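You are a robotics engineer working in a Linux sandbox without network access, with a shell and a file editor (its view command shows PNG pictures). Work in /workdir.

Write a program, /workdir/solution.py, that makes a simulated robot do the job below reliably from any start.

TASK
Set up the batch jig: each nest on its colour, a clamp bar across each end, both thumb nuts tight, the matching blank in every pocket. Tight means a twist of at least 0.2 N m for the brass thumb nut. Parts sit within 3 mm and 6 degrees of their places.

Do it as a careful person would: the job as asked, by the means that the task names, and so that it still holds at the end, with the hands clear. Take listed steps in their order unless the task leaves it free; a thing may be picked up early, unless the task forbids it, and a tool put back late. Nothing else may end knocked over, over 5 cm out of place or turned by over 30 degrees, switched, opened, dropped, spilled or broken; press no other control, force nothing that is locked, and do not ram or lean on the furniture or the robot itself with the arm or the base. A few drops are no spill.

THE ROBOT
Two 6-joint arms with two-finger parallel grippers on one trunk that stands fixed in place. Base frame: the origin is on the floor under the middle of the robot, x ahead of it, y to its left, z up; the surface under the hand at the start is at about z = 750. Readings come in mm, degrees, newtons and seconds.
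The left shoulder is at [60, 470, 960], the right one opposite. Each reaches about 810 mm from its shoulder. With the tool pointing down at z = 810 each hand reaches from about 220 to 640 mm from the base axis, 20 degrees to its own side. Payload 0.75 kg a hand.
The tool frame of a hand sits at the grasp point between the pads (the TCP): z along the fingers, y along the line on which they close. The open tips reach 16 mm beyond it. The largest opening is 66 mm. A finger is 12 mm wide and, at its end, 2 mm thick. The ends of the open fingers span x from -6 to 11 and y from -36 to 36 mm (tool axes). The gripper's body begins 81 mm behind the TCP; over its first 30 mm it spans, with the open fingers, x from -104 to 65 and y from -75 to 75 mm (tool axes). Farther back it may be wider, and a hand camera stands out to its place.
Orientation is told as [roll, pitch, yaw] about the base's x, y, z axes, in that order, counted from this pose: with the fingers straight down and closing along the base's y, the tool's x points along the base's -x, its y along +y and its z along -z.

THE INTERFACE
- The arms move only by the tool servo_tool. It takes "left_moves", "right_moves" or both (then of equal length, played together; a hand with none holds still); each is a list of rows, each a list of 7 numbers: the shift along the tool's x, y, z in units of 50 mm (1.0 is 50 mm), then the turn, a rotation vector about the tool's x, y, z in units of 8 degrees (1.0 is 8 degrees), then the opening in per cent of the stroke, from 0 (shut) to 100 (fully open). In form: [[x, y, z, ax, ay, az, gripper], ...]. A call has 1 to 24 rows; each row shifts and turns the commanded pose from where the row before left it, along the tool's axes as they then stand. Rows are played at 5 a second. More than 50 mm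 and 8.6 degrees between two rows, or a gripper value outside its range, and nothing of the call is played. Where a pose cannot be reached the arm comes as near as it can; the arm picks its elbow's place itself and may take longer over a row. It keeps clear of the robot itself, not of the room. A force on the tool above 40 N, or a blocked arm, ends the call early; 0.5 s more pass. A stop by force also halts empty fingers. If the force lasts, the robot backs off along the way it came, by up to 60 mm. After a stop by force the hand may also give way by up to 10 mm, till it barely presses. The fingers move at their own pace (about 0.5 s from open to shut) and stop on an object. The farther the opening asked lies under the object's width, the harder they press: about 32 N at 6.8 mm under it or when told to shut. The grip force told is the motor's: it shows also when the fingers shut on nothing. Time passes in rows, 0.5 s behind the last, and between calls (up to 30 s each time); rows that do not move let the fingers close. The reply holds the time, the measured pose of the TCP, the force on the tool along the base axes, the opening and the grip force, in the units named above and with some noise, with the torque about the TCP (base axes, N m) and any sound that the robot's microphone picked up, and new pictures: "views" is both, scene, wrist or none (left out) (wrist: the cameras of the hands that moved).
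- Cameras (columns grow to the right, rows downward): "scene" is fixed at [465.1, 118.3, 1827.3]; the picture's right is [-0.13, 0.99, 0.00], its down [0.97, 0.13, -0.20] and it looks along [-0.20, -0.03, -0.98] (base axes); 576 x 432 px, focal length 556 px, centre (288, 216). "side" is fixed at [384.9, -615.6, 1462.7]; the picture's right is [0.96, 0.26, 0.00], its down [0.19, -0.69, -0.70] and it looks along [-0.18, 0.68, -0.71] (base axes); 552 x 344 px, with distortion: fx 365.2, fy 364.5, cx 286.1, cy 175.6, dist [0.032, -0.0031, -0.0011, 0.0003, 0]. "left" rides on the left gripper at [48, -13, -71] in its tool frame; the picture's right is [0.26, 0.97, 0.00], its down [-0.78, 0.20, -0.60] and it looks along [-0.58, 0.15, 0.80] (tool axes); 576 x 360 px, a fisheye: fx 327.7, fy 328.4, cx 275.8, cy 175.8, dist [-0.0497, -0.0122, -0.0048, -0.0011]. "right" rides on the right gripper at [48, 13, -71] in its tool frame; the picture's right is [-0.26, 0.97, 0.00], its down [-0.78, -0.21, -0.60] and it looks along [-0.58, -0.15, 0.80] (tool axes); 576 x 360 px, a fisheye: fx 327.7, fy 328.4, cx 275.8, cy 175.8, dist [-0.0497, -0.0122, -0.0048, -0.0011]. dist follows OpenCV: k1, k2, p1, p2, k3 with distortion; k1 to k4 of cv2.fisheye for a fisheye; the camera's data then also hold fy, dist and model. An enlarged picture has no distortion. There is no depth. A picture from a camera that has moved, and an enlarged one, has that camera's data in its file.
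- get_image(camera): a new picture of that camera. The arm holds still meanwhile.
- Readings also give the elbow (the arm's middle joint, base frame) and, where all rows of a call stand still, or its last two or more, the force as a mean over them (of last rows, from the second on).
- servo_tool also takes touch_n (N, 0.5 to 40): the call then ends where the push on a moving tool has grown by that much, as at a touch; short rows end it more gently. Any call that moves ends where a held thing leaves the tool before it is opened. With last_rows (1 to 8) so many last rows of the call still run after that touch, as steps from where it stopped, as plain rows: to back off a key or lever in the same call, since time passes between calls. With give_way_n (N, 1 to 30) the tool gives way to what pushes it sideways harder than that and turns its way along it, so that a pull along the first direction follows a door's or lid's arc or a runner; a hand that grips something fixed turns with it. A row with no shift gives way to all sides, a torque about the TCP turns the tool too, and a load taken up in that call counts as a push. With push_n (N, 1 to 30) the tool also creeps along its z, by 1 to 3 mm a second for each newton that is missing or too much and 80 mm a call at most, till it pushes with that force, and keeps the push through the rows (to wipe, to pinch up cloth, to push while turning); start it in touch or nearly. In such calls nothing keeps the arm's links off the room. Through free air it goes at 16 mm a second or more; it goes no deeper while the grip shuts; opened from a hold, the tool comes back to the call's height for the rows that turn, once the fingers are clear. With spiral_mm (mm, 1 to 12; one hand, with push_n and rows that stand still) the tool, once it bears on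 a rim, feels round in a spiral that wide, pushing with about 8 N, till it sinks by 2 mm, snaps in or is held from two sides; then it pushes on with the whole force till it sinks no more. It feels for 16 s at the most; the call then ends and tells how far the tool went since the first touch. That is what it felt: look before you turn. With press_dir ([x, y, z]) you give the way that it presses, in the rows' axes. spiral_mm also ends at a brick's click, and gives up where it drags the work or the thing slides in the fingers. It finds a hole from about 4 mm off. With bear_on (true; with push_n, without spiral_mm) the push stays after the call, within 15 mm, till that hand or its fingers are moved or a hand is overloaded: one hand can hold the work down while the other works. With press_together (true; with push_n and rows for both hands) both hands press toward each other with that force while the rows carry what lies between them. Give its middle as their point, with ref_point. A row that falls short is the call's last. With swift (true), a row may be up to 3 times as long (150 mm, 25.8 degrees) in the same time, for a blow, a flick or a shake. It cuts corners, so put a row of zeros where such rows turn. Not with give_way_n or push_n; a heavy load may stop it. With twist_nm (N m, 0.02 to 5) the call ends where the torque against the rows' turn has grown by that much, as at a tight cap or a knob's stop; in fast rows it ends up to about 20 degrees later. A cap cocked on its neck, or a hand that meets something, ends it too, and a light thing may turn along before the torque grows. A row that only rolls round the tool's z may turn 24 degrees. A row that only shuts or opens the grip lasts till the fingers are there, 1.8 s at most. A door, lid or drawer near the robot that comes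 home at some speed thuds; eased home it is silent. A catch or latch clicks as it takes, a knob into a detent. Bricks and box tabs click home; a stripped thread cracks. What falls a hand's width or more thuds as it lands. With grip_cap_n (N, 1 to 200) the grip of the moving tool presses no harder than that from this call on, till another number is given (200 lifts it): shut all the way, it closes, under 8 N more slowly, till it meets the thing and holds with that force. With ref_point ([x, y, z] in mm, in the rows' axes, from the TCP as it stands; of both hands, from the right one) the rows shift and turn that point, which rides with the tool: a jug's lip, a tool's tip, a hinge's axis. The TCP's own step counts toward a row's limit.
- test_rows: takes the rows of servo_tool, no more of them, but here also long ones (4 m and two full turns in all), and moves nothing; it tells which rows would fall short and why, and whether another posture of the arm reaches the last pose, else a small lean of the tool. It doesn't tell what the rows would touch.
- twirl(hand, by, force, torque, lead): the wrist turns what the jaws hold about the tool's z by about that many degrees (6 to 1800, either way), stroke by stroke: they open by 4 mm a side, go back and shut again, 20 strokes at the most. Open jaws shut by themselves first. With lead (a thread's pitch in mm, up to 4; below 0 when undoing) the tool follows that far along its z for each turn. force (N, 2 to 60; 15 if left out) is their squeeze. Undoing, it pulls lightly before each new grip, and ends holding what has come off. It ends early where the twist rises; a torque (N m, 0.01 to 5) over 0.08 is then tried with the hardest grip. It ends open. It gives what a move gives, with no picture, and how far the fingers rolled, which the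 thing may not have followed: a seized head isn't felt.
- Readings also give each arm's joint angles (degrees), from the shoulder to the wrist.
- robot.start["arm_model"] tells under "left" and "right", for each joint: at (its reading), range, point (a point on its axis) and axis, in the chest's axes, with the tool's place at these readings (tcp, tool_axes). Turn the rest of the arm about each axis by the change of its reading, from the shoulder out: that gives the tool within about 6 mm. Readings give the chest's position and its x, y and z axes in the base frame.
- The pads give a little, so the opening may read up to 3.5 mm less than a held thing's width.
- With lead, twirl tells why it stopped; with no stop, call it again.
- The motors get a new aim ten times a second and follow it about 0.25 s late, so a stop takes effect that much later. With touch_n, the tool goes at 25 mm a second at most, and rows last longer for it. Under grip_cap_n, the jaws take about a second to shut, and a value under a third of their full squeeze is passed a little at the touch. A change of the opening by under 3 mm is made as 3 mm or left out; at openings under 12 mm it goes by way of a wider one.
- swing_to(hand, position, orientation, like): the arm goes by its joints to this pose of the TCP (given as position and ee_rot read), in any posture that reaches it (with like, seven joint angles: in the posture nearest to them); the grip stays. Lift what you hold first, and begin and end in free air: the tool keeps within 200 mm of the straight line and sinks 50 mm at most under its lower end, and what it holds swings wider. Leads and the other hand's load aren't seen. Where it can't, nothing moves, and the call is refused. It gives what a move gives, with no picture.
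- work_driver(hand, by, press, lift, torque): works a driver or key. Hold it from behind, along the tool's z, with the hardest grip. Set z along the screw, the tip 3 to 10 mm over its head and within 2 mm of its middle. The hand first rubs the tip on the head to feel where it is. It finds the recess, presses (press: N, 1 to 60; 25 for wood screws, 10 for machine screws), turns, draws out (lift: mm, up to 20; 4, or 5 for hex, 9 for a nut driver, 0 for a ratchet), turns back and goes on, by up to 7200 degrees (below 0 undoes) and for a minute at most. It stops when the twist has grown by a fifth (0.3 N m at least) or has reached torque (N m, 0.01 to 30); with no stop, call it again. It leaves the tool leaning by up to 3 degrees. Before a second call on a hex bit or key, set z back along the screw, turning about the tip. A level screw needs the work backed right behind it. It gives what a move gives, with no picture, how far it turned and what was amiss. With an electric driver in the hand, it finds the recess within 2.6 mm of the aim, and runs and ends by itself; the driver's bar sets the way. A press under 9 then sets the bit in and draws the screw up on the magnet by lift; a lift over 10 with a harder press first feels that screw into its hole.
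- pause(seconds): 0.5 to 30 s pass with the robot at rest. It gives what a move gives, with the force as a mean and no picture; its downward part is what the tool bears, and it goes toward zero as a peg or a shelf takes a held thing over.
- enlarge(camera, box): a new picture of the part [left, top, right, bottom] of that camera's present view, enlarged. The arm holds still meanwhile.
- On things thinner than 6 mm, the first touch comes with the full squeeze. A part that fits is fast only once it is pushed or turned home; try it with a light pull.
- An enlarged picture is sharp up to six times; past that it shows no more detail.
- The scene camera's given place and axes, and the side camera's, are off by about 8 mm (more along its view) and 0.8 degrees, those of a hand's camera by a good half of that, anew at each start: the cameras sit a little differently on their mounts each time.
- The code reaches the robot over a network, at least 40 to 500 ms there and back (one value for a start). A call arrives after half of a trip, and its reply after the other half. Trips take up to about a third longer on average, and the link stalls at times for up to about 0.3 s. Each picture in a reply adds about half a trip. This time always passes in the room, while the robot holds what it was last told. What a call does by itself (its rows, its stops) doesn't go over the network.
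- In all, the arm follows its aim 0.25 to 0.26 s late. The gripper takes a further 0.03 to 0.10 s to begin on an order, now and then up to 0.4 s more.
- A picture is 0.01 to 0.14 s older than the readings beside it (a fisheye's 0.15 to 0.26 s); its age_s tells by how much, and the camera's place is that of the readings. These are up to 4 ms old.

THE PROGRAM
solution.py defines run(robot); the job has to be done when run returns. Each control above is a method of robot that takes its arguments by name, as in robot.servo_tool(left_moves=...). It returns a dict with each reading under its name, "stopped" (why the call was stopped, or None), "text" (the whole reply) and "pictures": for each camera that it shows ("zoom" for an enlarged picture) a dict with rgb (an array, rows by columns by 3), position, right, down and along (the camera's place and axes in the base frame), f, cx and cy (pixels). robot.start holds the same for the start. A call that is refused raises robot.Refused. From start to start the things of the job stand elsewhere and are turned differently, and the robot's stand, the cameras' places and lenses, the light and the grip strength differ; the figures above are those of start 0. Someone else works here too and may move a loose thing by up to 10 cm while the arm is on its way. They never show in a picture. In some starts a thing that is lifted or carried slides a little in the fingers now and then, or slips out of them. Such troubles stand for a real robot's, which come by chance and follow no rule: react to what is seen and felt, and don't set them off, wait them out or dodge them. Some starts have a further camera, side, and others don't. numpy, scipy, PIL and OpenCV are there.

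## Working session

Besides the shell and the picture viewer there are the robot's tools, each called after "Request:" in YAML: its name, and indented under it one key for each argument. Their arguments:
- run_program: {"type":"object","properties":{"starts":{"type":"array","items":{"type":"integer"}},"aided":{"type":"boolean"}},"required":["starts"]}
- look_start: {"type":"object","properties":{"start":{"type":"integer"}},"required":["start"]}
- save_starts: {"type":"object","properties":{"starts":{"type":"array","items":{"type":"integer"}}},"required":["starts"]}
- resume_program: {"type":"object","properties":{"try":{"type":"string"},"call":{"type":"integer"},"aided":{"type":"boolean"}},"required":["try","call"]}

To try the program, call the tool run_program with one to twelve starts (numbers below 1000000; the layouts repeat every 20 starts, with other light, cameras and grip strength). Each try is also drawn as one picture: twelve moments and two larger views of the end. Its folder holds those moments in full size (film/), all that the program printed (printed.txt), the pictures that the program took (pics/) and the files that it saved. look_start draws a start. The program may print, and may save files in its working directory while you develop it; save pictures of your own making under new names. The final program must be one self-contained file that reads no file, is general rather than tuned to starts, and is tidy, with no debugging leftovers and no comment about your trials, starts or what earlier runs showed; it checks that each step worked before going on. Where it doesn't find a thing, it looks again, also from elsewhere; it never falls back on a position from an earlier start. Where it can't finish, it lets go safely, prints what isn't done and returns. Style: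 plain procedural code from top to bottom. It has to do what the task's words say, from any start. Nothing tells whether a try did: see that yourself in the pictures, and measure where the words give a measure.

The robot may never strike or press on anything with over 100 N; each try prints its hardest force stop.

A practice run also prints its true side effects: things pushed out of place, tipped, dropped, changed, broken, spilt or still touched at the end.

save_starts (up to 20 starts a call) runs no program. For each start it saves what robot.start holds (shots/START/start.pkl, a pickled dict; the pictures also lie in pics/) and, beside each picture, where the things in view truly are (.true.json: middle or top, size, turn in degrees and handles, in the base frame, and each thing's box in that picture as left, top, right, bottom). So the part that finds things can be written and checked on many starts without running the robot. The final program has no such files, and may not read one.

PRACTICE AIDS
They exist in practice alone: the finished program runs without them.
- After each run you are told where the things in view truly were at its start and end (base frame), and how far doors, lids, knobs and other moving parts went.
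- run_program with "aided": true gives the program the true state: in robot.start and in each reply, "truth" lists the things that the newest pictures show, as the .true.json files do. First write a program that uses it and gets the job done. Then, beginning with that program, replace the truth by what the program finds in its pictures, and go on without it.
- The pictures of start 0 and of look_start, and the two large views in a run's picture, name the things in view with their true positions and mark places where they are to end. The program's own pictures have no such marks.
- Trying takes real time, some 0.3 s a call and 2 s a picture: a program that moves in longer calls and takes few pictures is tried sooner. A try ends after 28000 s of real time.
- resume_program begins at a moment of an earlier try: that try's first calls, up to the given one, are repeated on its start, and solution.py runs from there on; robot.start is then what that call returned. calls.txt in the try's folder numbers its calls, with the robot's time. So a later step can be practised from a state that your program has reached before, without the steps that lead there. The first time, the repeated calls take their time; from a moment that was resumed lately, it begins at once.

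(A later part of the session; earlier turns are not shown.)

```bash
cd /workdir; cat src/d_arms.py src/e_calibrate.py
```

```text
# ---------------------------------------------------------------- arms

UPPER_ARM, CRANK = np.hypot(300, 59.55), np.degrees(np.arctan2(59.55, 300))
FOREARM, HAND = 300.0, 199.6
LOWEST = np.array([-160, -95, 16, -170, -102, -172])
HIGHEST = np.array([160, 68.5, 168, 170, 122, 172])
DOWN = np.diag([-1.0, 1, -1, 1])
# A joint hangs off its aim by about SAG and stops short of it by about BAND; SLACK takes it
# well back through that play.
SAG = np.array([0, -1.15, -0.55, 0, 0, 0])
BAND = np.array([0.25, 0.7, 0.42, 0.13, 0.1, 0.3])
SLACK = np.array([1.0, 2.2, 1.5, 1.0, 1.0, 1.3])


def shoulder(side):
    return np.array([60.0, -470 * side, 960])


def forward(side, q):
    return (shift(*shoulder(side)) @ turn('z', side * q[0]) @ turn('y', q[1] + CRANK)
            @ shift(z=UPPER_ARM) @ turn('y', q[2] - CRANK - 90) @ shift(x=FOREARM)
            @ turn('x', side * q[3]) @ turn('y', q[4]) @ turn('x', side * q[5])
            @ shift(x=HAND) @ turn('y', 90))


def inverse(side, pose):
    """The two postures, one for each bend of the wrist, that give this pose of the tool."""
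    x, y, z = pose[:3, 3] - HAND * pose[:3, 2] - shoulder(side)
    cosine = (x * x + y * y + z * z - UPPER_ARM ** 2 - FOREARM ** 2) / (2 * UPPER_ARM * FOREARM)
    if abs(cosine) > 1:
        return []
    bend = np.arccos(cosine)
    lift = np.arctan2(np.hypot(x, y), z) - np.arctan2(FOREARM * np.sin(bend), UPPER_ARM + FOREARM * cosine)
    swivel, lift, bend = np.degrees([np.arctan2(y, x), lift, bend])
    w = (turn('z', swivel) @ turn('y', lift + bend - 90)).T @ pose @ turn('y', -90)
    return [np.r_[side * swivel, lift - CRANK, bend + CRANK, np.degrees([
        side * np.arctan2(s * w[1, 0], -s * w[2, 0]), s * np.arccos(np.clip(w[0, 0], -1, 1)),
        side * np.arctan2(s * w[0, 1], s * w[0, 2])])] for s in (1, -1)]


def make_arm(robot, name, side):
    mount = shift(48, 12.8 * side, -70.8) @ turn('z', 90 + 14.83 * side) @ turn('x', -36.62)
    arm = Record(robot=robot, name=name, side=side, drawn_mount=mount, mount=mount,
                 offsets=np.zeros(6), base=np.zeros(3), calibrated=False, sag=SAG,
                 held=None, hold=None, taken=None, origin=None)
    note(arm, robot.start)
    arm.aim = arm.joints
    return arm


def note(arm, reply):
    """Take over the arm's readings; the pose is read more finely than the joints."""
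    axes = Rotation.from_euler('xyz', reply[arm.name + '_ee_rot'], degrees=True).as_matrix()
    rough = np.delete(reply[arm.name + '_joint angles'], 2)
    fine = inverse(arm.side, frame(axes, reply[arm.name + '_position']) @ DOWN)
    arm.joints = next((q for q in fine if abs(q - rough).max() < 3), rough)
    arm.gap = reply[arm.name + '_finger_gap']
    arm.moment = np.array(reply[arm.name + '_moment'])


def tool_pose(arm, q=None):
    """Where the tool truly is at these readings of the joints, or at the present ones."""
    return shift(*arm.base) @ forward(arm.side, (arm.joints if q is None else q) + arm.offsets)


def postures(arm, pose):
    found = [q - arm.offsets for q in inverse(arm.side, shift(*-arm.base) @ pose)]
    return [q for q in found if (q > LOWEST).all() and (q < HIGHEST).all()]


def posture(arm, pose, like=None):
    """The joint readings for this pose that are nearest to the given or the present ones."""
    like = arm.joints if like is None else like
    found = [q for q in postures(arm, pose) if abs(q - like).max() < 100]
    if not found:
        raise Trouble('the %s arm cannot get there' % arm.name)
    return min(found, key=lambda q: abs(q - like).max())


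def command(arm, control, **arguments):
    try:
        reply = control(**arguments)
    except arm.robot.Refused as reason:
        raise Trouble('a move was refused: %s' % reason)
    note(arm, reply)
    if reply['stopped']:
        arm.aim = arm.joints
    return reply


def swing(arm, aim):
    """Move by the joints; a long way that is refused is gone in halves."""
    pose = forward(arm.side, aim)
    angles = Rotation.from_matrix((pose @ DOWN)[:3, :3]).as_euler('xyz', degrees=True)
    try:
        reply = command(arm, arm.robot.swing_to, hand=arm.name, position=pose[:3, 3].tolist(),
                        orientation=angles.tolist(), like=np.insert(aim, 2, 0).tolist())
    except Trouble:
        if abs(aim - arm.joints).max() < 40:
            raise
        swing(arm, (aim + arm.joints + arm.sag) / 2)
        return swing(arm, aim)
    if reply['stopped']:
        raise Trouble('the %s arm was %s' % (arm.name, reply['stopped']))
    arm.aim = aim


def play_rows(arm, rows, **options):
    """Gives the reason for which the rows were stopped, if they were."""
    return command(arm, arm.robot.servo_tool, views='none', **options, **{arm.name + '_moves': rows})['stopped']


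def glide(arm, way):
    """Go through a list of postures, one row for each, with the fingers shut."""
    poses = [forward(arm.side, q) for q in [arm.aim] + [q + arm.sag for q in way]]
    rows = [[*(to_six(inv(a) @ b) / np.repeat([50, 8], 3)).tolist(), 0.0] for a, b in zip(poses, poses[1:])]
    for k in range(0, len(rows), 24):
        if stopped := play_rows(arm, rows[k:k + 24]):
            raise Trouble('the %s arm was %s' % (arm.name, stopped))
    arm.aim = way[-1] + arm.sag


def set_gap(arm, gap):
    play_rows(arm, [[0.0] * 6 + [float(min(1.5 * gap + 0.7, 100)) if gap else 0.0]])


def approach(arm, pose, tolerance=1.0, tries=3):
    """Come down to the pose with every joint moving the way it does in a descent, and lead
    each by what it stopped short, so that friction leaves the tool where it should be."""
    want = posture(arm, pose)
    above = posture(arm, shift(z=10) @ pose, want)
    way = np.where(abs(want - above) > 0.1, np.sign(want - above), np.sign(want - arm.joints))
    for attempt in range(tries):
        arm.lead = arm.sag + way * BAND
        if ((want - arm.joints) * way < -0.1).any() or tool_pose(arm)[2, 3] < pose[2, 3] + 10:
            swing(arm, above + arm.lead - way * SLACK)
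        swing(arm, want + arm.lead)
        miss = to_six(inv(pose) @ tool_pose(arm))
        arm.sag = np.clip(arm.sag + (want - arm.joints) * (0.35 if norm(miss[:3]) < 1.2 else 0.8), SAG - 1, SAG + 1)
        if norm(miss[:3]) < tolerance and norm(miss[3:]) < tolerance:
            break
    if norm(miss[:3]) > 6:
        raise Trouble('something is in the way of the %s hand' % arm.name)


def lower(arm, pose):
    """Go on down after an approach; gives how far above the pose the tool stays."""
    swing(arm, posture(arm, pose) + arm.lead)
    return tool_pose(arm)[2, 3] - pose[2, 3]


def rise(arm, height):
    """Go straight up: the aims are first taken across the joints' play."""
    here, target = arm.joints, raised(arm, arm.joints, height)
    way = np.where(abs(target - here) > 0.01 * height, np.sign(target - here), 0)
    swing(arm, here + 0.15 * (target - here) + arm.sag + way * BAND)
    swing(arm, target + arm.sag + way * BAND)


def raised(arm, q, height):
    """The posture that much higher, drawn in a little where the arm is too short for it."""
    pose = shift(z=height) @ tool_pose(arm, q)
    inward = (shoulder(arm.side) - pose[:3, 3]) * [1, 1, 0]
    for share in (0, 0.01, 0.02, 0.04, 0.08, 0.15):
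        for other in postures(arm, shift(*share * inward) @ pose):
            if abs(other - q).max() < 70:
                return other
    return q - [0, height / 8, 0, 0, 0, 0]


def hand_view(arm):
    command(arm, arm.robot.pause, seconds=0.5)
    picture = arm.robot.get_image(camera=arm.name)['pictures'][arm.name]
    return make_view(picture, tool_pose(arm) @ arm.mount)


# ---------------------------------------------------------------- keeping clear

MAP_CORNER, MAP_CELLS, MAP_CELL = np.array([0.0, -900]), (450, 900), 2.0
STAND_EDGE, STAND_TOP = 173.0, 839.0      # the plate that carries the arms


def far_edge(world):
    """Behind the jig stand things that are not the job's."""
    return outline_points(bodies('jig', world.jig.pose)[:1])[:, 0].max()


def height_map(world, margin, without=()):
    """How high the things on the table reach, each widened by margin. Whatever may stand
    behind the job's things and well to their sides is counted as walls."""
    heights = np.full(MAP_CELLS, TABLE, np.float32)
    for behind, height in ((22, 25), (32, 45), (220, 300)):
        heights[int((far_edge(world) + behind + 10 * world.doubt - MAP_CORNER[0]) / MAP_CELL):] = TABLE + height
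    ys = MAP_CORNER[1] + MAP_CELL * np.arange(MAP_CELLS[1])
    heights[:, (ys < world.bounds[0][1] - 200) | (ys > world.bounds[1][1] + 200)] = TABLE + 200
    heights[:int((STAND_EDGE + max(arm.base[0] for arm in world.arms) - MAP_CORNER[0]) / MAP_CELL)] = STAND_TOP
    tops = [apply(pose, body.corners) for thing in [world.jig] + world.parts
            if not any(thing is other for other in without)
            for pose, body in bodies(thing.name, thing.pose)]
    for corners in sorted(tops, key=lambda c: c[:, 2].max()):
        cells = np.round((corners[:, :2] - MAP_CORNER) / MAP_CELL).astype(np.int32)
        cv2.fillConvexPoly(heights, cv2.convexHull(cells[:, ::-1].copy()), float(corners[:, 2].max()))
    size = 2 * int(margin / MAP_CELL) + 1
    return cv2.dilate(heights, cv2.getStructuringElement(cv2.MORPH_ELLIPSE, (size, size)))


def headroom(heights, points):
    """How far the points could sink before they touch; below zero where they do."""
    cells = np.round((points[:, :2] - MAP_CORNER) / MAP_CELL).astype(int)
    return (points[:, 2] - heights[tuple(np.clip(cells, 0, np.array(MAP_CELLS) - 1).T)]).min()


def off_stand(arm, q, points):
    """Whether the robot, which goes by its readings, takes the hand to be clear of its stand."""
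    x, _, z = apply(forward(arm.side, q), points).T
    return ((x > STAND_EDGE) | (z > STAND_TOP)).all()


def level_way(arm, first, last):
    """Postures, a small step apart, that take a part straight and level from one posture to
    the other; none if the arm cannot follow that line."""
    start, end = tool_pose(arm, first), tool_pose(arm, last)
    for spin in heading(end @ inv(start)) + np.array([0, 360, -360]):
        shares = np.linspace(0, 1, 2 + int(max(norm((end - start)[:3, 3]) / 24, abs(spin) / 7)))
        way = [first]
        for share in shares[1:]:
            pose = frame((turn('z', share * spin) @ start)[:3, :3], (start + share * (end - start))[:3, 3])
            way += [q for q in postures(arm, pose) if abs(q - way[-1]).max() < 22][:1]
        if len(way) == len(shares) and abs(way[-1] - last).max() < 30:
            return way[1:]
    return []


def travel(world, arm, target, clearance=16):
    """Go to a posture, by way of points high enough to clear everything. A part is carried
    slowly and level where that can be done, so that it lands well if it slips."""
    heights = height_map(world, 14, [arm.held])
    points = hand_points(arm.gap)
    if arm.held:
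        points = np.vstack([points, outline_points(bodies(arm.held.name, arm.hold))])
    for up, over in sorted(itertools.product((0, 15, 30, 50, 90, 140, 200), repeat=2), key=sum):
        first, last = raised(arm, arm.joints, up), raised(arm, target, over)
        way = level_way(arm, first, last) if arm.held else []
        steps = [first, *way, last] if way else np.linspace(first, last, 3 + int(abs(first - last).max() / 4))
        if all(headroom(heights, apply(tool_pose(arm, q), points)) > clearance for q in steps):
            break
    if up:
        rise(arm, up)
    if len(way) > 2:
        glide(arm, way)
    for q in [last, target] if over else [target]:
        swing(arm, q + arm.sag)


def park(world, arm):
    """Out of the fixed camera's view and the other arm's way."""
    pose = shift(180, -540 * arm.side, 1060) @ turn('z', -30 * arm.side) @ DOWN
    target = inverse(arm.side, pose)[0]
    if abs(target - arm.joints).max() > 6:
        if world.bounds:
            travel(world, arm, target, 45)
        else:
            swing(arm, target)


def park_arms(world, but=None):
    for arm in world.arms:
        if arm is not but:
            park(world, arm)


# ---------------------------------------------------------------- calibration

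def viewpoint(arm, spot, yaw, lean, height):
    """The pose of the tool from which its camera, that high over the spot, sees it just
    beyond the finger tips."""
    pose = turn('z', yaw) @ turn('y', -lean) @ DOWN
    camera = pose @ arm.drawn_mount
    sight = camera[:3, :3] @ [0, -0.25, 1]
    return shift(*(spot + sight * height / sight[2] - camera[:3, 3])) @ pose


def viewing_postures(world, arm, spot, count, heights=(190, 250)):
    """Postures that show the spot, as unlike each other as they can be."""
    ground, points, found = height_map(world, 40), hand_points(66), []
    for yaw, lean, height in itertools.product(range(0, 360, 20), range(-30, 36, 13), heights):
        pose = viewpoint(arm, spot, yaw, lean, height)
        if headroom(ground, apply(pose, points)) > 55:
            found += [(abs(lean) + height / 10, q) for q in postures(arm, pose)
                      if q[1] > -25 and 28 < q[2] < 140 and abs(q[3]) < 70 and q[4] > 15
                      and world.dice.random() >= min(world.doubt, 0.5)]
    found = [q for _, q in sorted(found, key=lambda entry: entry[0])]
    chosen = found[:1]
    while len(chosen) < min(count, len(found)):
        chosen.append(max(found, key=lambda q: min(norm((q - c) * [3, 1, 1, 1, 1, 0.5]) for c in chosen)))
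    return sorted(chosen, key=lambda q: q[5])


def fit_mount(arm, views):
    """Where the camera sits, from the open fingers: their edges alone are in all the pictures."""
    view = Record(**dict(vars(views[0]), rgb=np.mean([v.rgb for v in views], 0), pose=arm.drawn_mount))
    model = fingers(np.eye(4), 66)
    points, ways = np.hsplit(np.array([np.r_[p, w] for p, w, _, _ in zip(
        *visible_edges(view, model[::2], model[1::2])) if p[2] > -28]), 2)
    along = project(view, points + 0.05 * ways) - project(view, points)
    doubled = 2 * np.arctan2(along[:, 1], along[:, 0])
    field = cv2.GaussianBlur(np.mean([edge_field(v.rgb) for v in views], 0), (0, 0), 2)
    shifts = np.mgrid[-14:15, -14:15, -22:23:2].reshape(3, -1).T @ arm.drawn_mount[:3, :3].T
    edges = sample(Record(rgb=field), project(view, shifts[:, None] + points))
    pose = shift(*shifts[np.argmax((edges * np.c_[np.cos(doubled), np.sin(doubled)]).sum((1, 2)))])
    for blur in (3, 2):
        model = fingers(pose, 66)
        seen = fit(view, model[::2], pose, (2, 2, 2, 0.2, 0.2, 0.2), model[1::2], blur)
        pose = seen.pose
    if seen.share < 0.45:
        raise Trouble('the %s camera does not show its fingers' % arm.name)
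    arm.mount = inv(pose) @ arm.drawn_mount


def adjust_arm(arm, jig, sights):
    """Find the joints' offsets and the base's place that explain (joints, jig as seen, spread)."""
    floor = np.diag([0.5, 0.5, 0.5, 0.15, 0.15, 0.15]) ** 2
    scales = [np.linalg.cholesky(inv(spread + floor)).T for _, _, spread in sights]

    def misses(x):
        arm.offsets, arm.base = x[:6], x[6:]
        found = [scale @ to_six(inv(jig) @ tool_pose(arm, q) @ arm.mount @ seen)
                 for (q, seen, _), scale in zip(sights, scales)]
        return np.concatenate(found + [x / [1.2, 1.2, 1.5, 3, 3, 3, 15, 15, 4]])

    best = least_squares(misses, np.r_[arm.offsets, arm.base], loss='soft_l1', f_scale=1.5)
    return norm(misses(best.x)[:-9].reshape(-1, 6), axis=1)


def hand_screens(arm, view):
    """What hides the table in a hand picture: the fingers and what they hold."""
    tool = view.pose @ inv(arm.mount)
    return fingers(tool, arm.gap) + (bodies(arm.held.name, tool @ arm.hold) if arm.held else [])


def assembly(world, without=None):
    """The jig with all that is seated on it."""
    return [body for thing in [world.jig] + [p for p in world.parts if p.seat and p is not without]
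            for body in bodies(thing.name, thing.pose)]


def find_jig(world, arm, view, reach):
    """The jig in a hand picture; reach: how far it may be off."""
    screens, pose = hand_screens(arm, view), world.jig.pose
    starts, play, blur = [level(pose, TABLE)], (3, 3, 2, 0.6, 0.6, 1.5), 6
    if reach > 5:
        starts = sweep(view, 'jig', shift(z=TABLE), pose[:2, 3] - reach, pose[:2, 3] + reach,
                       heading(pose) + np.arange(-12, 13, 2), 3, 4)
        play, blur = (15, 15, 12, 4, 4, 4), 12
    found = [fit(view, [(s @ inv(pose) @ p, b) for p, b in assembly(world)], s, play, screens, blur)
             for s in starts]
    return max(found, key=lambda f: f.share * colour_match(view, 'jig', f.pose, screens))


def calibrate(world, arm):
    """Look at the jig from several postures and learn how the readings differ from the truth."""
    park_arms(world, but=arm)
    set_gap(arm, 70)
    shots = []
    for q in viewing_postures(world, arm, world.jig.pose[:3, 3], 8):
        travel(world, arm, q, 45)
        shots.append((arm.joints, hand_view(arm)))
    learn_arm(world, arm, shots)


def learn_arm(world, arm, shots):
    arm.offsets, arm.base = np.zeros(6), np.zeros(3)
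    fit_mount(arm, [view for _, view in shots])
    for reach in (50, 12, 0):
        sights = []
        for q, view in shots:
            view.pose = tool_pose(arm, q) @ arm.mount
            seen = find_jig(world, arm, view, reach)
            if seen.share > 0.55 and seen.count > 150:
                sights.append((q, inv(view.pose) @ seen.pose, seen.spread))
        misses = adjust_arm(arm, world.jig.pose, sights) if sights else np.zeros(0)
    if (misses < 6).sum() < max(3, len(shots) / 2):
        raise Trouble('the %s hand camera does not find the jig' % arm.name)
    arm.calibrated = True
```

```bash
cd /workdir; cat src/f_survey.py src/g_plan.py
```

```text
# ---------------------------------------------------------------- finding the things

SURE = 0.62     # the score from which a sighting needs no second look


def make_seats():
    """Every place on the jig, in the order of the job; entry: how high its way in begins."""
    seats = [(0 if y else 1, colour + ' nest', shift(0, y, PLATE), STUD - PLATE - 3 * bool(y))
             for colour, y in ROWS.items()]
    for x in (-PIN, PIN):
        seats += [(2, 'bar', shift(x, 0, PLATE + 10) @ turn('z', 90), STUD - PLATE - 10),
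                  (3, 'nut', shift(x, 0, PLATE + 20), STUD - PLATE - 20)]
    seats += [(4, name, shift(x, ROWS[colour], PLATE), 10) for name, colour in BLANKS.items() for x in POCKETS]
    return [Record(stage=stage, name=name, pose=pose, entry=entry, part=None, done=False)
            for stage, name, pose, entry in sorted(seats, key=lambda seat: seat[0])]


def scene_view(robot):
    """The fixed camera's picture, with the table pieced together from enlargements."""
    whole = robot.get_image(camera='scene')['pictures']['scene']
    size = np.array(whole['rgb'].shape[1::-1])
    table = layer(np.array(list(itertools.product(range(170, 700, 10), range(-650, 651, 10)))), TABLE)
    pixels = project(make_view(whole), table)
    low, high, tile = np.maximum(pixels.min(0), 0), np.minimum(pixels.max(0), size), size / 3
    rgb = cv2.resize(whole['rgb'], None, fx=3, fy=3, interpolation=cv2.INTER_CUBIC)
    for corner in itertools.product(*(np.linspace(a, b - t, int(np.ceil((b - a) / t)))
                                      for a, b, t in zip(low, high, tile))):
        if ((pixels > corner) & (pixels < corner + tile)).all(1).sum() > 20:
            box = np.r_[corner, corner + tile].tolist()
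            zoom = robot.enlarge(camera='scene', box=box)['pictures']['zoom']
            k = 3 * whole['f'] / zoom['f']
            offset = [3 * whole[c] - 0.5 - k * (zoom[c] - 0.5) for c in ('cx', 'cy')]
            cv2.warpAffine(zoom['rgb'], np.c_[k * np.eye(2), offset], rgb.shape[1::-1], rgb,
                           borderMode=cv2.BORDER_TRANSPARENT)
    return make_view(dict(whole, rgb=rgb, fy=3 * whole['f'], **{c: 3 * whole[c] for c in ('f', 'cx', 'cy')}))


def move_jig(world, pose):
    for thing in [p for p in world.parts if p.seat]:
        thing.pose = pose @ inv(world.jig.pose) @ thing.pose
    world.jig.pose = pose


def survey_jig(world, view):
    if not any(part.seat for part in world.parts):
        best = sightings(view, 'jig', (200, -400), (700, 400), 4)[0]
        if best.score < 0.4:
            raise Trouble('the jig is not in sight')
        world.jig = Record(name='jig', pose=level(best.pose, TABLE))
        return
    old = world.jig.pose
    starts = sweep(view, 'jig', shift(z=TABLE), old[:2, 3] - 120, old[:2, 3] + 120,
                   heading(old) + np.arange(-45, 46, 2.5), 2, 8)
    best = max((fit(view, [(s @ inv(old) @ p, b) for p, b in assembly(world)], s, (5, 5, 0.5, 0.2, 0.2, 3))
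                for s in [level(old, TABLE)] + starts), key=lambda f: f.share)
    move_jig(world, level(best.pose, TABLE))


def table_sightings(world, view, wanted, low, high, screens=(), count=40):
    """Sightings of parts that stand on the table; the long ones are found first."""
    long = [name for name in wanted if KINDS[name].symmetry == 180]
    found = [f for name in sorted(set(long)) for f in sightings(view, name, low, high, 5, screens, [world.jig])]
    taken = [world.jig] + choose(found, long, 0.5)
    return found + [f for name in sorted(set(wanted) - set(long))
                    for f in sightings(view, name, low, high, count, screens, taken)]


def seat_sighting(view, seat, pose, screens):
    """A part in or over its seat, which is at this pose; lie is its pose in the seat's frame."""
    best = max((judge(view, seat.name, pose @ shift(z=z), (1, 1, 1.5, 1, 1, 1.5), screens)
                for z in np.linspace(0, seat.entry, 3)), key=lambda f: f.score)
    best.lie = inv(pose) @ best.pose
    high = {'nut': seat.entry + 4}.get(seat.name, 6.5 if seat.name in BLANKS else 3)
    if -5 < best.lie[2, 3] < high and norm(best.lie[:2, 3]) < 2.7 and tilt(best.lie) < 5.5:
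        best.seat = seat
    return best


def stray_sightings(world, view, name, low, high, screens, taken):
    """Sightings of a part that may have fallen: any way up, on the table, on the jig or in a seat."""
    screens = screens + assembly(world)
    found = [f for z, rest in itertools.product((0, 14, 26, 38), KINDS[name].rests)
             for f in sightings(view, name, low, high, 3, screens, taken, shift(z=TABLE + z) @ rest, [5] * 6)]
    exact, wide = height_map(world, 0), height_map(world, 20)
    found = [f for f in found for corners in [apply(f.pose, KINDS[name].solids[0].corners)]
             if headroom(exact, corners) > -11 and headroom(wide, corners) < 15]
    for seat in world.seats:
        pose = world.jig.pose @ seat.pose
        if seat.name == name and not seat.part and (low < pose[:2, 3]).all() and (pose[:2, 3] < high).all():
            found.append(seat_sighting(view, seat, pose, screens))
            found[-1].score += 0.03
    return found


def look_closer(world, spot, missing, taken):
    """What a hand's camera sees round a spot on the table. It sees better than the fixed one."""
    for arm in sorted(world.arms, key=lambda arm: norm(shoulder(arm.side) - spot)):
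        for q in viewing_postures(world, arm, spot, 1):
            park_arms(world, but=arm)
            if not arm.held:
                set_gap(arm, 70)
            travel(world, arm, q, 45)
            view = hand_view(arm)
            low, high = spot[:2] - 90, np.minimum(spot[:2] + 90, [far_edge(world) + 25, np.inf])
            screens = hand_screens(arm, view)
            found = table_sightings(world, view, missing, low, high, screens, 10)
            for name in sorted(set(missing) & world.handled):
                found += stray_sightings(world, view, name, low, high, screens, taken)
            for f in found:
                f.score += 0.1
            return found
    return []


def take_seat(world, part, seat):
    part.pose = world.jig.pose @ seat.pose @ shift(z=seat.entry if seat.name == 'nut' else 0)
    part.seat, seat.part, seat.done = seat, part, seat.name != 'nut'


def list_parts(world, known, chosen):
    """Make the chosen sightings the loose parts, and stretch the job's bounds round them."""
    world.parts = list(known)
    for f in chosen:
        astray = tilt(f.pose) > 7 or f.pose[2, 3] > TABLE + 7
        world.parts.append(Record(name=f.name, pose=f.pose if astray else level(f.pose, TABLE),
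                                  seat=None, astray=astray))
    if not world.handled:
        sure = [world.jig] + [f for f in chosen if f.score > SURE]
        corners = outline_points([body for thing in sure for body in bodies(thing.name, thing.pose)])
        world.bounds = corners[:, :2].min(0) + 3, corners[:, :2].max(0) - 3


def spots_to_search(world, traces, doubtful):
    """Where a part was last, where one may have been seen, and then all of the job's ground."""
    (_, right), (_, left) = world.bounds
    grid = [np.array([far_edge(world) - back, y, TABLE])
            for y in np.arange(right - 30, left + 90, 120) for back in (50, 175)]
    start = (traces + [world.jig.pose[:3, 3]])[0]
    return [s for s in traces + doubtful + sorted(grid, key=lambda s: norm(s - start))
            if right - 160 < s[1] < left + 160]


def survey(world):
    """Find the jig and the loose parts anew; look for the doubtful ones from close by."""
    park_arms(world)
    view = scene_view(world.robot)
    survey_jig(world, view)
    wanted, held = [seat.name for seat in world.seats if not seat.part], [a.held for a in world.arms if a.held]
    for part in held:
        wanted.remove(part.name)
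        part.pose = shift(z=TABLE)
    known = [part for part in world.parts if part.seat] + held
    before = [part for part in world.parts if not any(part is other for other in known)]
    found = table_sightings(world, view, wanted, np.array([170, -650]), np.array([far_edge(world) + 25, 650]))
    list_parts(world, known, choose(found, wanted, 0.3))
    for arm in world.arms:
        if not arm.calibrated:
            calibrate(world, arm)
    looked = []
    while len(sure := choose(found, wanted, SURE)) < len(wanted):
        missing = [name for name in wanted if wanted.count(name) > [f.name for f in sure].count(name)]
        traces = [np.r_[p.pose[:2, 3], TABLE] for p in before if p.name in missing
                  and not any(f.name == p.name and apart(f.pose, p.pose) < 15 for f in sure)]
        doubtful = [f.pose[:3, 3] for f in choose(found, wanted, 0.3) if f.score <= SURE and tilt(f.pose) < 7]
        spot = next((s for s in spots_to_search(world, traces, doubtful)
                     if all(norm((s - t)[:2]) > 45 for t in looked)), None)
        if spot is None:
            break
        looked.append(spot)
        list_parts(world, known, sure)
        found = [f for f in found if f.score > SURE or norm((f.pose[:3, 3] - spot)[:2]) > 45]
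        found += look_closer(world, spot, missing, [world.jig] + world.parts)
    chosen = choose(found, wanted, 0.52)
    list_parts(world, known, chosen)
    for f, part in zip(chosen, world.parts[len(known):]):
        if f.seat:
            take_seat(world, part, f.seat)


# ---------------------------------------------------------------- choosing arm and grip

HOVER = 42.0
LEANS = (0, 8, -8, 16, -16, 23, -23, 29, -29, 35, 40)
STEEP = (45, -45, 90, -90, 135, -135, 180)      # for parts that have fallen over
SPARE = 14.0    # how much wider than a part the fingers open


def grip_pose(name, lean, offset):
    """The tool's pose in the frame of a part that it grips, leaning about the closing line.
    A nut is taken on the tool's axis, the rest in the middle of the pads. A hexagon that
    lies on a flat can only be taken across its corners."""
    if lean in STEEP:
        return (turn('z', 30 * (name == 'hexagon')) @ shift(z=KINDS[name].height - KINDS[name].pinch * 0.7)
                @ turn('y', -lean) @ DOWN @ shift(-PAD, 0, -9))
    height = KINDS[name].pinch + 5 * abs(np.sin(np.radians(lean))) + 2 * np.cos(np.radians(lean))
    return (shift(offset if lean >= 0 else -offset, 0, height) @ turn('y', -lean) @ DOWN
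            @ shift(0 if name == 'nut' else -PAD, 0, -14))


def alike(name, pose):
    """The poses in which a part looks and fits the same."""
    ends = [pose]
    if tilt(pose) > 45 and name != 'nut':
        ends.append(pose @ shift(z=KINDS[name].height) @ turn('x', 180))
    return [end @ turn('z', a) for end in ends for a in range(0, 360, KINDS[name].symmetry or 15)]


def nearest_alike(name, pose, like):
    """The same pose of a part, turned by its symmetry to come nearest to the other."""
    angle, step = heading(inv(like) @ pose), KINDS[name].symmetry
    return pose @ turn('z', -(step * np.round(angle / step) if step else angle))


def strain(q):
    """How awkward a posture is: a stretched arm, a straight or a twisted wrist."""
    return ((max(0, 42 - q[2]) / 20) ** 2 + (max(0, q[1] - 60) / 4) ** 2 + (max(0, 40 - abs(q[4])) / 18) ** 2
            + (q[3] / 110) ** 2 + 0.5 * (q[4] < 0) + (max(0, abs(q[5]) - 150) / 15) ** 2)


def stances(world, name, pose, gap, without, leans=LEANS, lift=0.0, cants=(0,), spare=0):
    """For each arm and grip, the best way to have the hand on a part that lies at this pose,
    or within spare of it. A hand that is canted sideways tips the part into line as it shuts."""
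    maps = [height_map(world, margin, without) for margin in (2 + spare, 6, 12)]
    points, table = hand_points(gap), {}
    for arm, lean, offset in itertools.product(world.arms, leans, KINDS[name].offsets):
        grip, options = grip_pose(name, lean, offset), []
        if norm(shoulder(arm.side)[:2] - pose[:2, 3]) > 630 + 3.5 * abs(lean) - offset - spare:
            continue
        for way, cant in itertools.product(alike(name, pose), cants):
            take = shift(z=abs(cant) / 5) @ turn('x', cant) @ grip
            tool = shift(z=lift) @ way @ take
            if tool[2, 2] < -0.6 and abs(tool[2, 1]) < 0.45:
                options += [(strain(q) + 30 * tool[2, 1] ** 2 + world.doubt * world.dice.random(), way, take, tool, q)
                            for q in postures(arm, tool) if q[1] < 66 - spare / 2 and q[2] > 22 + spare and abs(q[4]) > 14 + spare]
        for cost, way, take, tool, q in sorted(options, key=lambda option: option[0]):
            key, hand = (arm.name, lean, offset), apply(tool, points)
            if key in table and table[key].cost < cost:
                break
            high = [h for h in postures(arm, shift(z=HOVER + 18 + 5 * spare) @ tool) if abs(h - q).max() < 45]
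            if high and headroom(maps[0], hand) > 0 and off_stand(arm, q, points):
                cost += sum(p for p, m in zip((1.0, 0.3), maps[1:]) if headroom(m, hand) < 0)
                if key not in table or cost < table[key].cost:
                    table[key] = Record(arm=arm, key=key, cost=cost, pose=way, grip=grip, take=take, joints=q)
    return table


def release_height(world, seat):
    """A nest next to a seated one is let go above it, and slides down its pins."""
    beside = [s for s in world.seats if s.part and 'nest' in s.name and apart(s.pose, seat.pose) < 50]
    return 10.5 if 'nest' in seat.name and beside else seat.entry - 0.5 if seat.name == 'nut' else 0.0


def seat_stances(world, seat):
    return stances(world, seat.name, world.jig.pose @ seat.pose, KINDS[seat.name].width + 5, [],
                   lift=release_height(world, seat))


def part_stances(world, part, pose=None):
    steep = STEEP if part.astray and tilt(part.pose) > 45 else ()
    cramped = pose is None and not part.seat and part.pose[0, 3] < STAND_EDGE + 90
    return stances(world, part.name, part.pose if pose is None else pose, KINDS[part.name].width + SPARE,
                   [part], steep or LEANS, cants=(0, 10, -10) if cramped else (0,), spare=0 if pose is None else 3)


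def best_move(start, end, care):
    """The cheapest grip that serves at both ends; care weighs the end."""
    moves = [Record(cost=start[key].cost + care * (end[key].cost + min(abs(key[1]) / 32, 1.3) ** 2
                                                   + (key[2] / 36) ** 2), start=start[key], end=end[key])
             for key in start if key in end]
    return min(moves, key=lambda move: move.cost, default=Record(cost=np.inf))


def stretch(name, pose):
    """How far the wrist that is worse off has to reach for a part; a hand leans along a long one."""
    leans = (-120, 120) if KINDS[name].symmetry == 180 else (0,)
    return max(min(norm((shoulder(side) - apply(pose, np.array([lean, 0, 0])))[:2]) for lean in leans)
               for side in (1, -1))


def free_spots(world, part, count, rest=np.eye(4)):
    """Bare places among the job's things, those that both arms reach best first."""
    heights, (low, high) = height_map(world, 12, [part]), world.bounds
    points, spots = outline_points(bodies(part.name, shift(z=0.5) @ rest)), []
    symmetry = 360 if 45 < tilt(rest) < 135 else KINDS[part.name].symmetry
    angles = range(0, symmetry or 1, 45 if symmetry in (90, 360) else 15 if symmetry == 180 else 30)
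    places = [(shift(x, y, TABLE) @ turn('z', angle), angle) for angle in angles
              for x in np.arange(low[0], high[0], 12) for y in np.arange(low[1], high[1], 12)]
    for pose, angle in sorted(places, key=lambda place: stretch(part.name, place[0])):
        body = apply(pose, points)
        if (body[:, :2] > low).all() and (body[:, :2] < high).all() and headroom(heights, body) > 0 \
                and all(a != angle or apart(other, pose) > 35 for other, a in spots):
            spots.append((pose, angle))
            if len(spots) == count:
                break
    return [pose @ rest for pose, _ in spots]


def route(world, part, start, ends, rest):
    """The first move of a part on its way to one of the ends, which are (seat, stances):
    straight there, or to a spot on the table from which another grip takes it on."""
    best = min((Record(move=best_move(start, end, 2), part=part, seat=seat) for seat, end in ends),
               key=lambda step: step.move.cost)
    best.cost = best.move.cost
    if best.cost > 3 + 3 * part.astray:
        for spot in free_spots(world, part, 48 if part.astray or KINDS[part.name].height < 20 else 20, rest):
            between = part_stances(world, part, spot)
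            first = best_move(start, between, 0.5)
            cost = 2.5 + first.cost + min(best_move(between, end, 2).cost for _, end in ends)
            if cost < best.cost and norm(to_six(inv(part.pose) @ nearest_alike(part.name, spot, part.pose))) > 12:
                best = Record(cost=cost, move=first, part=part, seat=None)
    return best


def plan(world, seats):
    """The next move. A part that has fallen is first stood on the table again."""
    for part in world.parts:
        if part.astray and not part.seat:
            ends = [(None, part_stances(world, part, spot)) for spot in free_spots(world, part, 24)]
            step = route(world, part, part_stances(world, part), ends, KINDS[part.name].rests[:2][-1])
            if step.cost < np.inf:
                return step
    ends = sorted(((seat, seat_stances(world, seat)) for seat in seats),
                  key=lambda end: -best_move(end[1], end[1], 2).cost)
    for seat, end in ends:
        options = [(part, part_stances(world, part)) for part in world.parts
                   if part.name == seat.name and not part.seat and not part.astray and end]
        for part, start in sorted(options, key=lambda option: best_move(option[1], end, 2).cost):
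            step = route(world, part, start, [(seat, end)], np.eye(4))
            if step.cost < np.inf:
                return step
    raise Trouble('no %s can be found and brought to its place' % seats[0].name)
```

```bash
cd /workdir; cat src/h_handle.py src/i_seat.py src/j_job.py
```

```text
# ---------------------------------------------------------------- taking and putting down

def locate(world, arm, part):
    """Find a loose part under the hand; tells whether it still lies where it was thought to."""
    view, old = hand_view(arm), part.pose
    screens = hand_screens(arm, view)
    if part.astray:
        found = [judge(view, part.name, shift(x, y) @ old, [3] * 6, screens + assembly(world), 6)
                 for x, y in itertools.product((-4, 0, 4), repeat=2)]
    else:
        others = [p for p in world.parts if p is not part and not p.seat]
        found = [judge(view, part.name, f.pose, (3, 3, 1, 0.5, 0.5, 3), screens)
                 for f in sightings(view, part.name, old[:2, 3] - 20, old[:2, 3] + 20, 3, screens, others)]
    best = max(found, key=lambda f: f.score, default=None)
    if not best or best.score < (0.42 if part.astray else 0.5):
        raise Trouble('the %s is not where it was' % part.name)
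    part.pose = nearest_alike(part.name, best.pose, old)
    return apart(part.pose, old) < 8 and abs(heading(inv(old) @ part.pose)) < 8


def grips(arm, name):
    return -3 < arm.gap - KINDS[name].width < 4.5


def pick(world, part, stance):
    """Lift a part; gives False, with the hand empty, if it has been moved."""
    arm, opening = stance.arm, KINDS[part.name].width + SPARE
    park_arms(world, but=arm)
    set_gap(arm, opening)
    part.pose = stance.pose
    travel(world, arm, raised(arm, stance.joints, HOVER))
    if not locate(world, arm, part):
        return False
    tool = part.pose @ stance.take
    depth = outline_points(bodies(part.name, part.pose))[:, 2].max() - apply(tool, hand_points(0))[:, 2].min()
    approach(arm, shift(z=min(depth + 4, 30)) @ tool, 1.3)
    if lower(arm, tool) > 3:
        raise Trouble('something is in the way of the fingers at the %s' % part.name)
    world.handled.add(part.name)
    set_gap(arm, 0)
    if not grips(arm, part.name):
        set_gap(arm, opening)
        raise Trouble('the fingers missed the %s' % part.name)
    miss = (inv(tool) @ tool_pose(arm))[:3, 3] * [1, 0, 1]
    arm.held, arm.origin = part, stance
    arm.hold = arm.taken = shift(*-miss) @ inv(stance.grip)
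    rise(arm, HOVER)
    return True


def measure_hold(arm, view):
    """How the part sits in the fingers. It has slid or swung between the pads only if that
    explains the picture clearly better than the way it was taken."""
    name, tool = arm.held.name, view.pose @ inv(arm.mount)
    if not grips(arm, name):
        raise Trouble('the %s has slipped' % name)

    def attempt(hold, play):
        return fit(view, bodies(name, tool @ hold), tool @ hold, play, fingers(tool, arm.gap))

    best = attempt(arm.taken, (1, 0.4, 1.5, 0.5, 0.5, 0.5))
    if best.share < 0.8:
        slides = [attempt(shift(PAD + x, 0, 14 + z) @ turn('y', a) @ shift(-PAD, 0, -14) @ arm.taken,
                          (2, 0.5, 2, 0.7, 3, 0.7))
                  for x, z, a in itertools.product((-3, 3), (-3, 1, 5), (-7, 0, 7))]
        gains = [min(1, f.count / (best.count + 1)) * (f.share - 0.3) - (best.share - 0.3) for f in slides]
        if max(gains) > 0.15:
            best = slides[np.argmax(gains)]
            arm.taken = inv(tool) @ best.pose
    if best.share < 0.4:
        raise Trouble('the %s does not show in the fingers' % name)
    arm.hold = inv(tool) @ best.pose


def let_go(arm, spare):
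    """Open, and leave the part where it is."""
    part = arm.held
    part.pose, arm.held = tool_pose(arm) @ arm.hold, None
    set_gap(arm, arm.gap + 1 + spare)
    rise(arm, HOVER)


def put_down(world, stance):
    """Set the held part on a bare place; the table straightens one that has swung in the fingers."""
    arm, part, tool = stance.arm, stance.arm.held, stance.pose @ stance.grip
    travel(world, arm, raised(arm, stance.joints, HOVER))
    approach(arm, shift(z=12) @ tool, 3)
    for z in (3, -2, -5):
        if lower(arm, shift(z=z) @ tool) > 1.5:
            break
    if tool_pose(arm)[2, 3] > tool[2, 3] + 11:
        raise Trouble('something lies where the %s was to go' % part.name)
    let_go(arm, SPARE - 4)
    part.astray = tilt(stance.pose) > 45
    part.pose = stance.pose if part.astray else level(part.pose, TABLE)


def set_aside(world, arm):
    """Get rid of the held part, so that it can be taken anew; failing a better spot, where it was."""
    name, key = arm.held.name, arm.origin.key
    options = (stances(world, name, spot, KINDS[name].width + SPARE, [arm.held], key[1:2]).get(key)
               for rest in KINDS[name].rests for spot in free_spots(world, arm.held, 40, rest))
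    park_arms(world, but=arm)
    put_down(world, next(filter(None, options), arm.origin))


# ---------------------------------------------------------------- seating

def sight_jig(world, arm, view):
    seen = find_jig(world, arm, view, 0)
    if seen.share < 0.6:
        seen = max(seen, find_jig(world, arm, view, 20), key=lambda f: f.share)
    if seen.share < 0.45:
        raise Trouble('the jig is not where it was')
    move_jig(world, seen.pose)


def seat_pose(world, arm, view, seat):
    """Where the seat is by this picture. A pocket goes with its nest, which has some play."""
    sight_jig(world, arm, view)
    pose = world.jig.pose @ seat.pose
    if seat.name not in BLANKS:
        return pose
    nest = next(s for s in world.seats if 'nest' in s.name and abs(s.pose[1, 3] - seat.pose[1, 3]) < 1)
    drawn = world.jig.pose @ nest.pose
    seen = fit(view, bodies(nest.name, drawn), drawn, (0.6, 0.6, 0.3, 0.1, 0.1, 0.4),
               hand_screens(arm, view) + assembly(world, nest.part), 2)
    return seen.pose @ inv(drawn) @ pose


def aim(world, arm, seat, like):
    """The tool's pose that has the held part in its seat, by a new picture."""
    view = hand_view(arm)
    measure_hold(arm, view)
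    return nearest_alike(seat.name, seat_pose(world, arm, view, seat), like) @ inv(arm.hold)


def sideways(arm, tool):
    """How far the held part's corners are from lying straight over their places."""
    corners = KINDS[arm.held.name].solids[0].corners
    foot = corners[corners[:, 2] <= corners[:, 2].min()]
    return norm((apply(tool_pose(arm) @ arm.hold, foot) - apply(tool @ arm.hold, foot))[:, :2], axis=1).max()


def line_up(world, arm, seat, like, nudge):
    """Bring the held part to just over its way in; gives the tool's pose in the seat."""
    tolerance = 0.7 if seat.name in BLANKS else 1.0
    tool = aim(world, arm, seat, like) @ nudge
    for attempt in range(4):
        approach(arm, shift(z=seat.entry + (6 if seat.name == 'nut' else 4.5)) @ tool, 1.5 * tolerance)
        tool = aim(world, arm, seat, like) @ nudge
        if sideways(arm, tool) < tolerance * (1 + 0.3 * attempt):
            break
    return tool


def look_in_seat(world, arm, seat, part):
    view = hand_view(arm)
    seen = seat_sighting(view, seat, seat_pose(world, arm, view, seat),
                         hand_screens(arm, view) + assembly(world, part))
    if seen.score < 0.4 or not seen.seat:
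        raise Trouble('the %s does not sit in its place' % part.name)
    return seen.lie


def feel_for_pocket(arm, tool):
    """Rub a blank that has caught on the rim round till it sinks; gives the tool's new goal."""
    play_rows(arm, [[0.0] * 7] * 3, push_n=4, spiral_mm=3, press_dir=(-tool_pose(arm)[2, :3]).tolist())
    return shift(*(tool_pose(arm) - tool)[:2, 3]) @ tool


def slide_home(arm, seat, tool, rest):
    """Lower the part step by step; tells whether it got down without catching."""
    steps = np.arange(seat.entry - 4, rest, -4 if seat.name in BLANKS else -8)
    return all(lower(arm, shift(z=z) @ tool) < 2.7 for z in steps) and lower(arm, shift(z=rest - 1.5) @ tool) < 5.2


def twist_home(arm):
    """A seal sits tight in its pocket: press it down while it is turned to and fro."""
    up = tool_pose(arm)[2, :3]
    rows = [[0, 0, 0, *(way * up / 2).tolist(), 0] for way in (1, 1, -1, -1, -1, -1, 1, 1) * 2]
    play_rows(arm, rows, push_n=14, press_dir=(-up).tolist(), ref_point=middle('seal', arm.hold).tolist())


def push_in(arm, seat, tool):
    """Bring a blank to the bottom of its pocket; tells whether it got there."""
    if not slide_home(arm, seat, tool, 0) and lower(arm, shift(z=2) @ tool) > 4.5:
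        tool = feel_for_pocket(arm, tool)
    if seat.name == 'seal' and tool_pose(arm)[2, 3] < tool[2, 3] + 8.5:
        twist_home(arm)
    return lower(arm, shift(z=-1.5) @ shift(*(tool_pose(arm) - tool)[:2, 3]) @ tool) < 5.2


def insert(world, stance, seat):
    """Put the held part in its seat; a nut is started on the tip of its stud."""
    arm, part, rest = stance.arm, stance.arm.held, release_height(world, seat)
    travel(world, arm, raised(arm, stance.joints, HOVER + seat.entry - rest - 6))
    for x, y in ((0, 0), (0, 0), (0.6, 0.3), (-0.6, -0.3)):
        tool = line_up(world, arm, seat, stance.pose, shift(x, y))
        if part.name == 'nut':
            if lower(arm, shift(z=rest - 3) @ tool) < 1:
                lower(arm, shift(z=rest - 6) @ tool)
            swing(arm, rolled(arm, arm.aim, min(arm.aim[5] * arm.side + 45, 170)))
            break
        if push_in(arm, seat, tool) if part.name in BLANKS else slide_home(arm, seat, tool, rest):
            break
        rise(arm, seat.entry + 8 + tool[2, 3] - tool_pose(arm)[2, 3])
    else:
        raise Trouble('the %s does not go into its place' % part.name)
    let_go(arm, 6)
    look_in_seat(world, arm, seat, part)
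    take_seat(world, part, seat)


# ---------------------------------------------------------------- tightening

PITCH = 1.25
TIGHT = 0.3    # N m as read, which includes the friction of the wrist


def rolled(arm, q, roll):
    """The posture with the last joint at this angle, counted in the sense that tightens."""
    return np.r_[q[:5], roll * arm.side]


def free_rolls(world, stance, nut):
    """The longest stretch through which the hand can roll on the nut."""
    arm, heights = stance.arm, height_map(world, 3, [nut])
    points, runs = hand_points(KINDS['nut'].width + SPARE), [[]]
    for roll in range(-160, 161, 10):
        tool = shift(z=-7) @ tool_pose(arm, rolled(arm, stance.joints, roll))
        if abs(tool[2, 1]) < 0.2 and headroom(heights, apply(tool, points)) > 0:
            runs[-1].append(roll)
        else:
            runs.append([])
    run = max(runs, key=len)
    if len(run) < 4:
        raise Trouble('there is no room to turn the nut')
    return run[0], run[-1]


def take_nut(arm, goal, roll):
    """Open, roll back, come onto the nut again if the hand has strayed, and shut."""
    set_gap(arm, KINDS['nut'].width + SPARE)
    swing(arm, rolled(arm, arm.joints + arm.sag, roll))
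    if norm((tool_pose(arm) - tool_pose(arm, goal))[:3, 3] * [1, 1, 0.7]) > 1.8:
        approach(arm, tool_pose(arm, rolled(arm, goal, roll)))
        swing(arm, arm.joints + arm.sag)
    set_gap(arm, 0)
    if not grips(arm, 'nut'):
        raise Trouble('the fingers missed the nut on its stud')


def twist(arm):
    return -arm.moment @ tool_pose(arm)[:3, 2]


def wrench(arm):
    """Turn on in small steps; gives the hardest twist before the pads slip."""
    start, twists = arm.aim, [0.0]
    while len(twists) < 9 and max(twists) < TIGHT and grips(arm, 'nut'):
        swing(arm, rolled(arm, start, start[5] * arm.side + 3.5 * len(twists)))
        twists.append(twist(arm))
    return max(twists)


def tighten(world, seat):
    """Run the nut down stroke by stroke, then twist it tight. A hand that has to lean to reach
    the nut rubs on it as it rolls, so more twist is needed to tell that the nut is down."""
    nut = seat.part
    options = stances(world, 'nut', nut.pose, KINDS['nut'].width + SPARE, [nut], range(-21, 22, 3))
    if not options:
        raise Trouble('no hand reaches the nut on its stud')
    stance = min(options.values(), key=lambda option: option.cost + abs(option.key[1]) / 4)
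    arm, (first, last) = stance.arm, free_rolls(world, stance, nut)
    park_arms(world, but=arm)
    set_gap(arm, KINDS['nut'].width + SPARE)
    travel(world, arm, raised(arm, stance.joints, HOVER))
    height = np.clip(look_in_seat(world, arm, seat, nut)[2, 3], 0, seat.entry)
    home = nearest_alike('nut', world.jig.pose @ seat.pose, stance.pose) @ stance.grip
    count, snug = int(np.ceil((last - first) / 13.4)), 0.15 + abs(stance.key[1]) / 150
    turned, twists = 0.0, [0.0]
    while twists[-1] < TIGHT and sum(t > 0.8 * TIGHT for t in twists) < 3:
        if turned > 10 * 360 or len(twists) > 12:
            raise Trouble('the nut does not get tight')
        goal = posture(arm, shift(z=max(height - PITCH * turned / 360, 0)) @ home, stance.joints)
        if twists[-1] < 0.15:
            take_nut(arm, goal, first)
            stopped = play_rows(arm, [[0, 0, 0, 0, 0, (last - first) / count / 8, 0]] * count, twist_nm=snug)
            turned += arm.joints[5] * arm.side - first
            if not stopped and twist(arm) < snug + 0.05:
                continue
        take_nut(arm, goal, (first + last) / 2 - 15)
        twists.append(wrench(arm))
    set_gap(arm, KINDS['nut'].width + SPARE)
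    rise(arm, HOVER)
    travel(world, arm, raised(arm, stance.joints, HOVER))
    if look_in_seat(world, arm, seat, nut)[2, 3] > 4.7:
        raise Trouble('the nut binds before it is down on the bar')
    nut.pose, seat.done = world.jig.pose @ seat.pose, True


# ---------------------------------------------------------------- the job

def work(world):
    """Fill the seats in their order."""
    while not all(seat.done for seat in world.seats):
        waiting = [seat for seat in world.seats if not seat.done]
        waiting = [seat for seat in waiting if seat.stage == waiting[0].stage]
        loose_nuts = [seat for seat in waiting if seat.part]
        if loose_nuts:
            tighten(world, loose_nuts[0])
            continue
        step = plan(world, waiting)
        world.moves += 1
        if world.moves > 70:
            raise Trouble('the parts do not get to their places')
        if not pick(world, step.part, step.move.start):
            continue
        if step.seat:
            insert(world, step.move.end, step.seat)
        else:
            put_down(world, step.move.end)


def inspect(world):
    """Look the filled jig over from above; a blank that does not show has to be found again."""
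    spot = world.jig.pose[:3, 3]
    arm = min(world.arms, key=lambda arm: norm(shoulder(arm.side) - spot))
    doubted = [seat for seat in world.seats if seat.name in BLANKS]
    park_arms(world, but=arm)
    set_gap(arm, 70)
    for q in viewing_postures(world, arm, spot, 3):
        travel(world, arm, q, 45)
        view = hand_view(arm)
        sight_jig(world, arm, view)
        seen = [seat_sighting(view, seat, seat.part.pose, hand_screens(arm, view) + assembly(world, seat.part))
                for seat in doubted]
        doubted = [seat for seat, f in zip(doubted, seen) if f.score < 0.4 or not f.seat]
        if not doubted:
            return
    for seat in doubted:
        seat.part.seat, seat.part, seat.done = None, None, False
    raise Trouble('the %s has left its pocket' % doubted[0].name)


def clear_hands(world):
    """Lift the hands away from whatever they were at, and note what has slipped from them."""
    for arm in world.arms:
        command(arm, world.robot.pause, seconds=0.5)
        low = tool_pose(arm)[2, 3] < TABLE + 90
        if arm.held and not grips(arm, arm.held.name):
            arm.held.pose, arm.held = tool_pose(arm) @ arm.hold, None
        elif low and not arm.held and arm.gap < 30:
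            set_gap(arm, arm.gap + 8)
        if low:
            rise(arm, HOVER)


def empty_hands(world):
    for arm in world.arms:
        if arm.held:
            set_aside(world, arm)


def tidy_up(world, *steps):
    for step in steps:
        try:
            step(world)
        except Trouble as reason:
            print('While tidying up:', reason)


def finish(world):
    setbacks, fresh = [], bool(world.jig)
    while setbacks.count(sum(seat.done for seat in world.seats)) < 6 and len(setbacks) < 20:
        try:
            if not fresh:
                tidy_up(world, clear_hands, empty_hands, clear_hands)
                survey(world)
            empty_hands(world)
            work(world)
            inspect(world)
            break
        except Trouble as reason:
            print('Looking again:', reason)
            setbacks.append(sum(seat.done for seat in world.seats))
            world.doubt, fresh = min(0.3 * setbacks.count(setbacks[-1]), 1.5), False
    tidy_up(world, clear_hands, empty_hands, park_arms)
    undone = [seat.name for seat in world.seats if not seat.done]
    print('Not done: ' + ', '.join(undone) if undone else 'The jig is set up.')


def run(robot):
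    world = Record(robot=robot, arms=[make_arm(robot, 'left', -1), make_arm(robot, 'right', 1)],
                   jig=None, parts=[], seats=make_seats(), bounds=None, handled=set(), moves=0, doubt=0,
                   dice=np.random.default_rng(0))
    finish(world)
```

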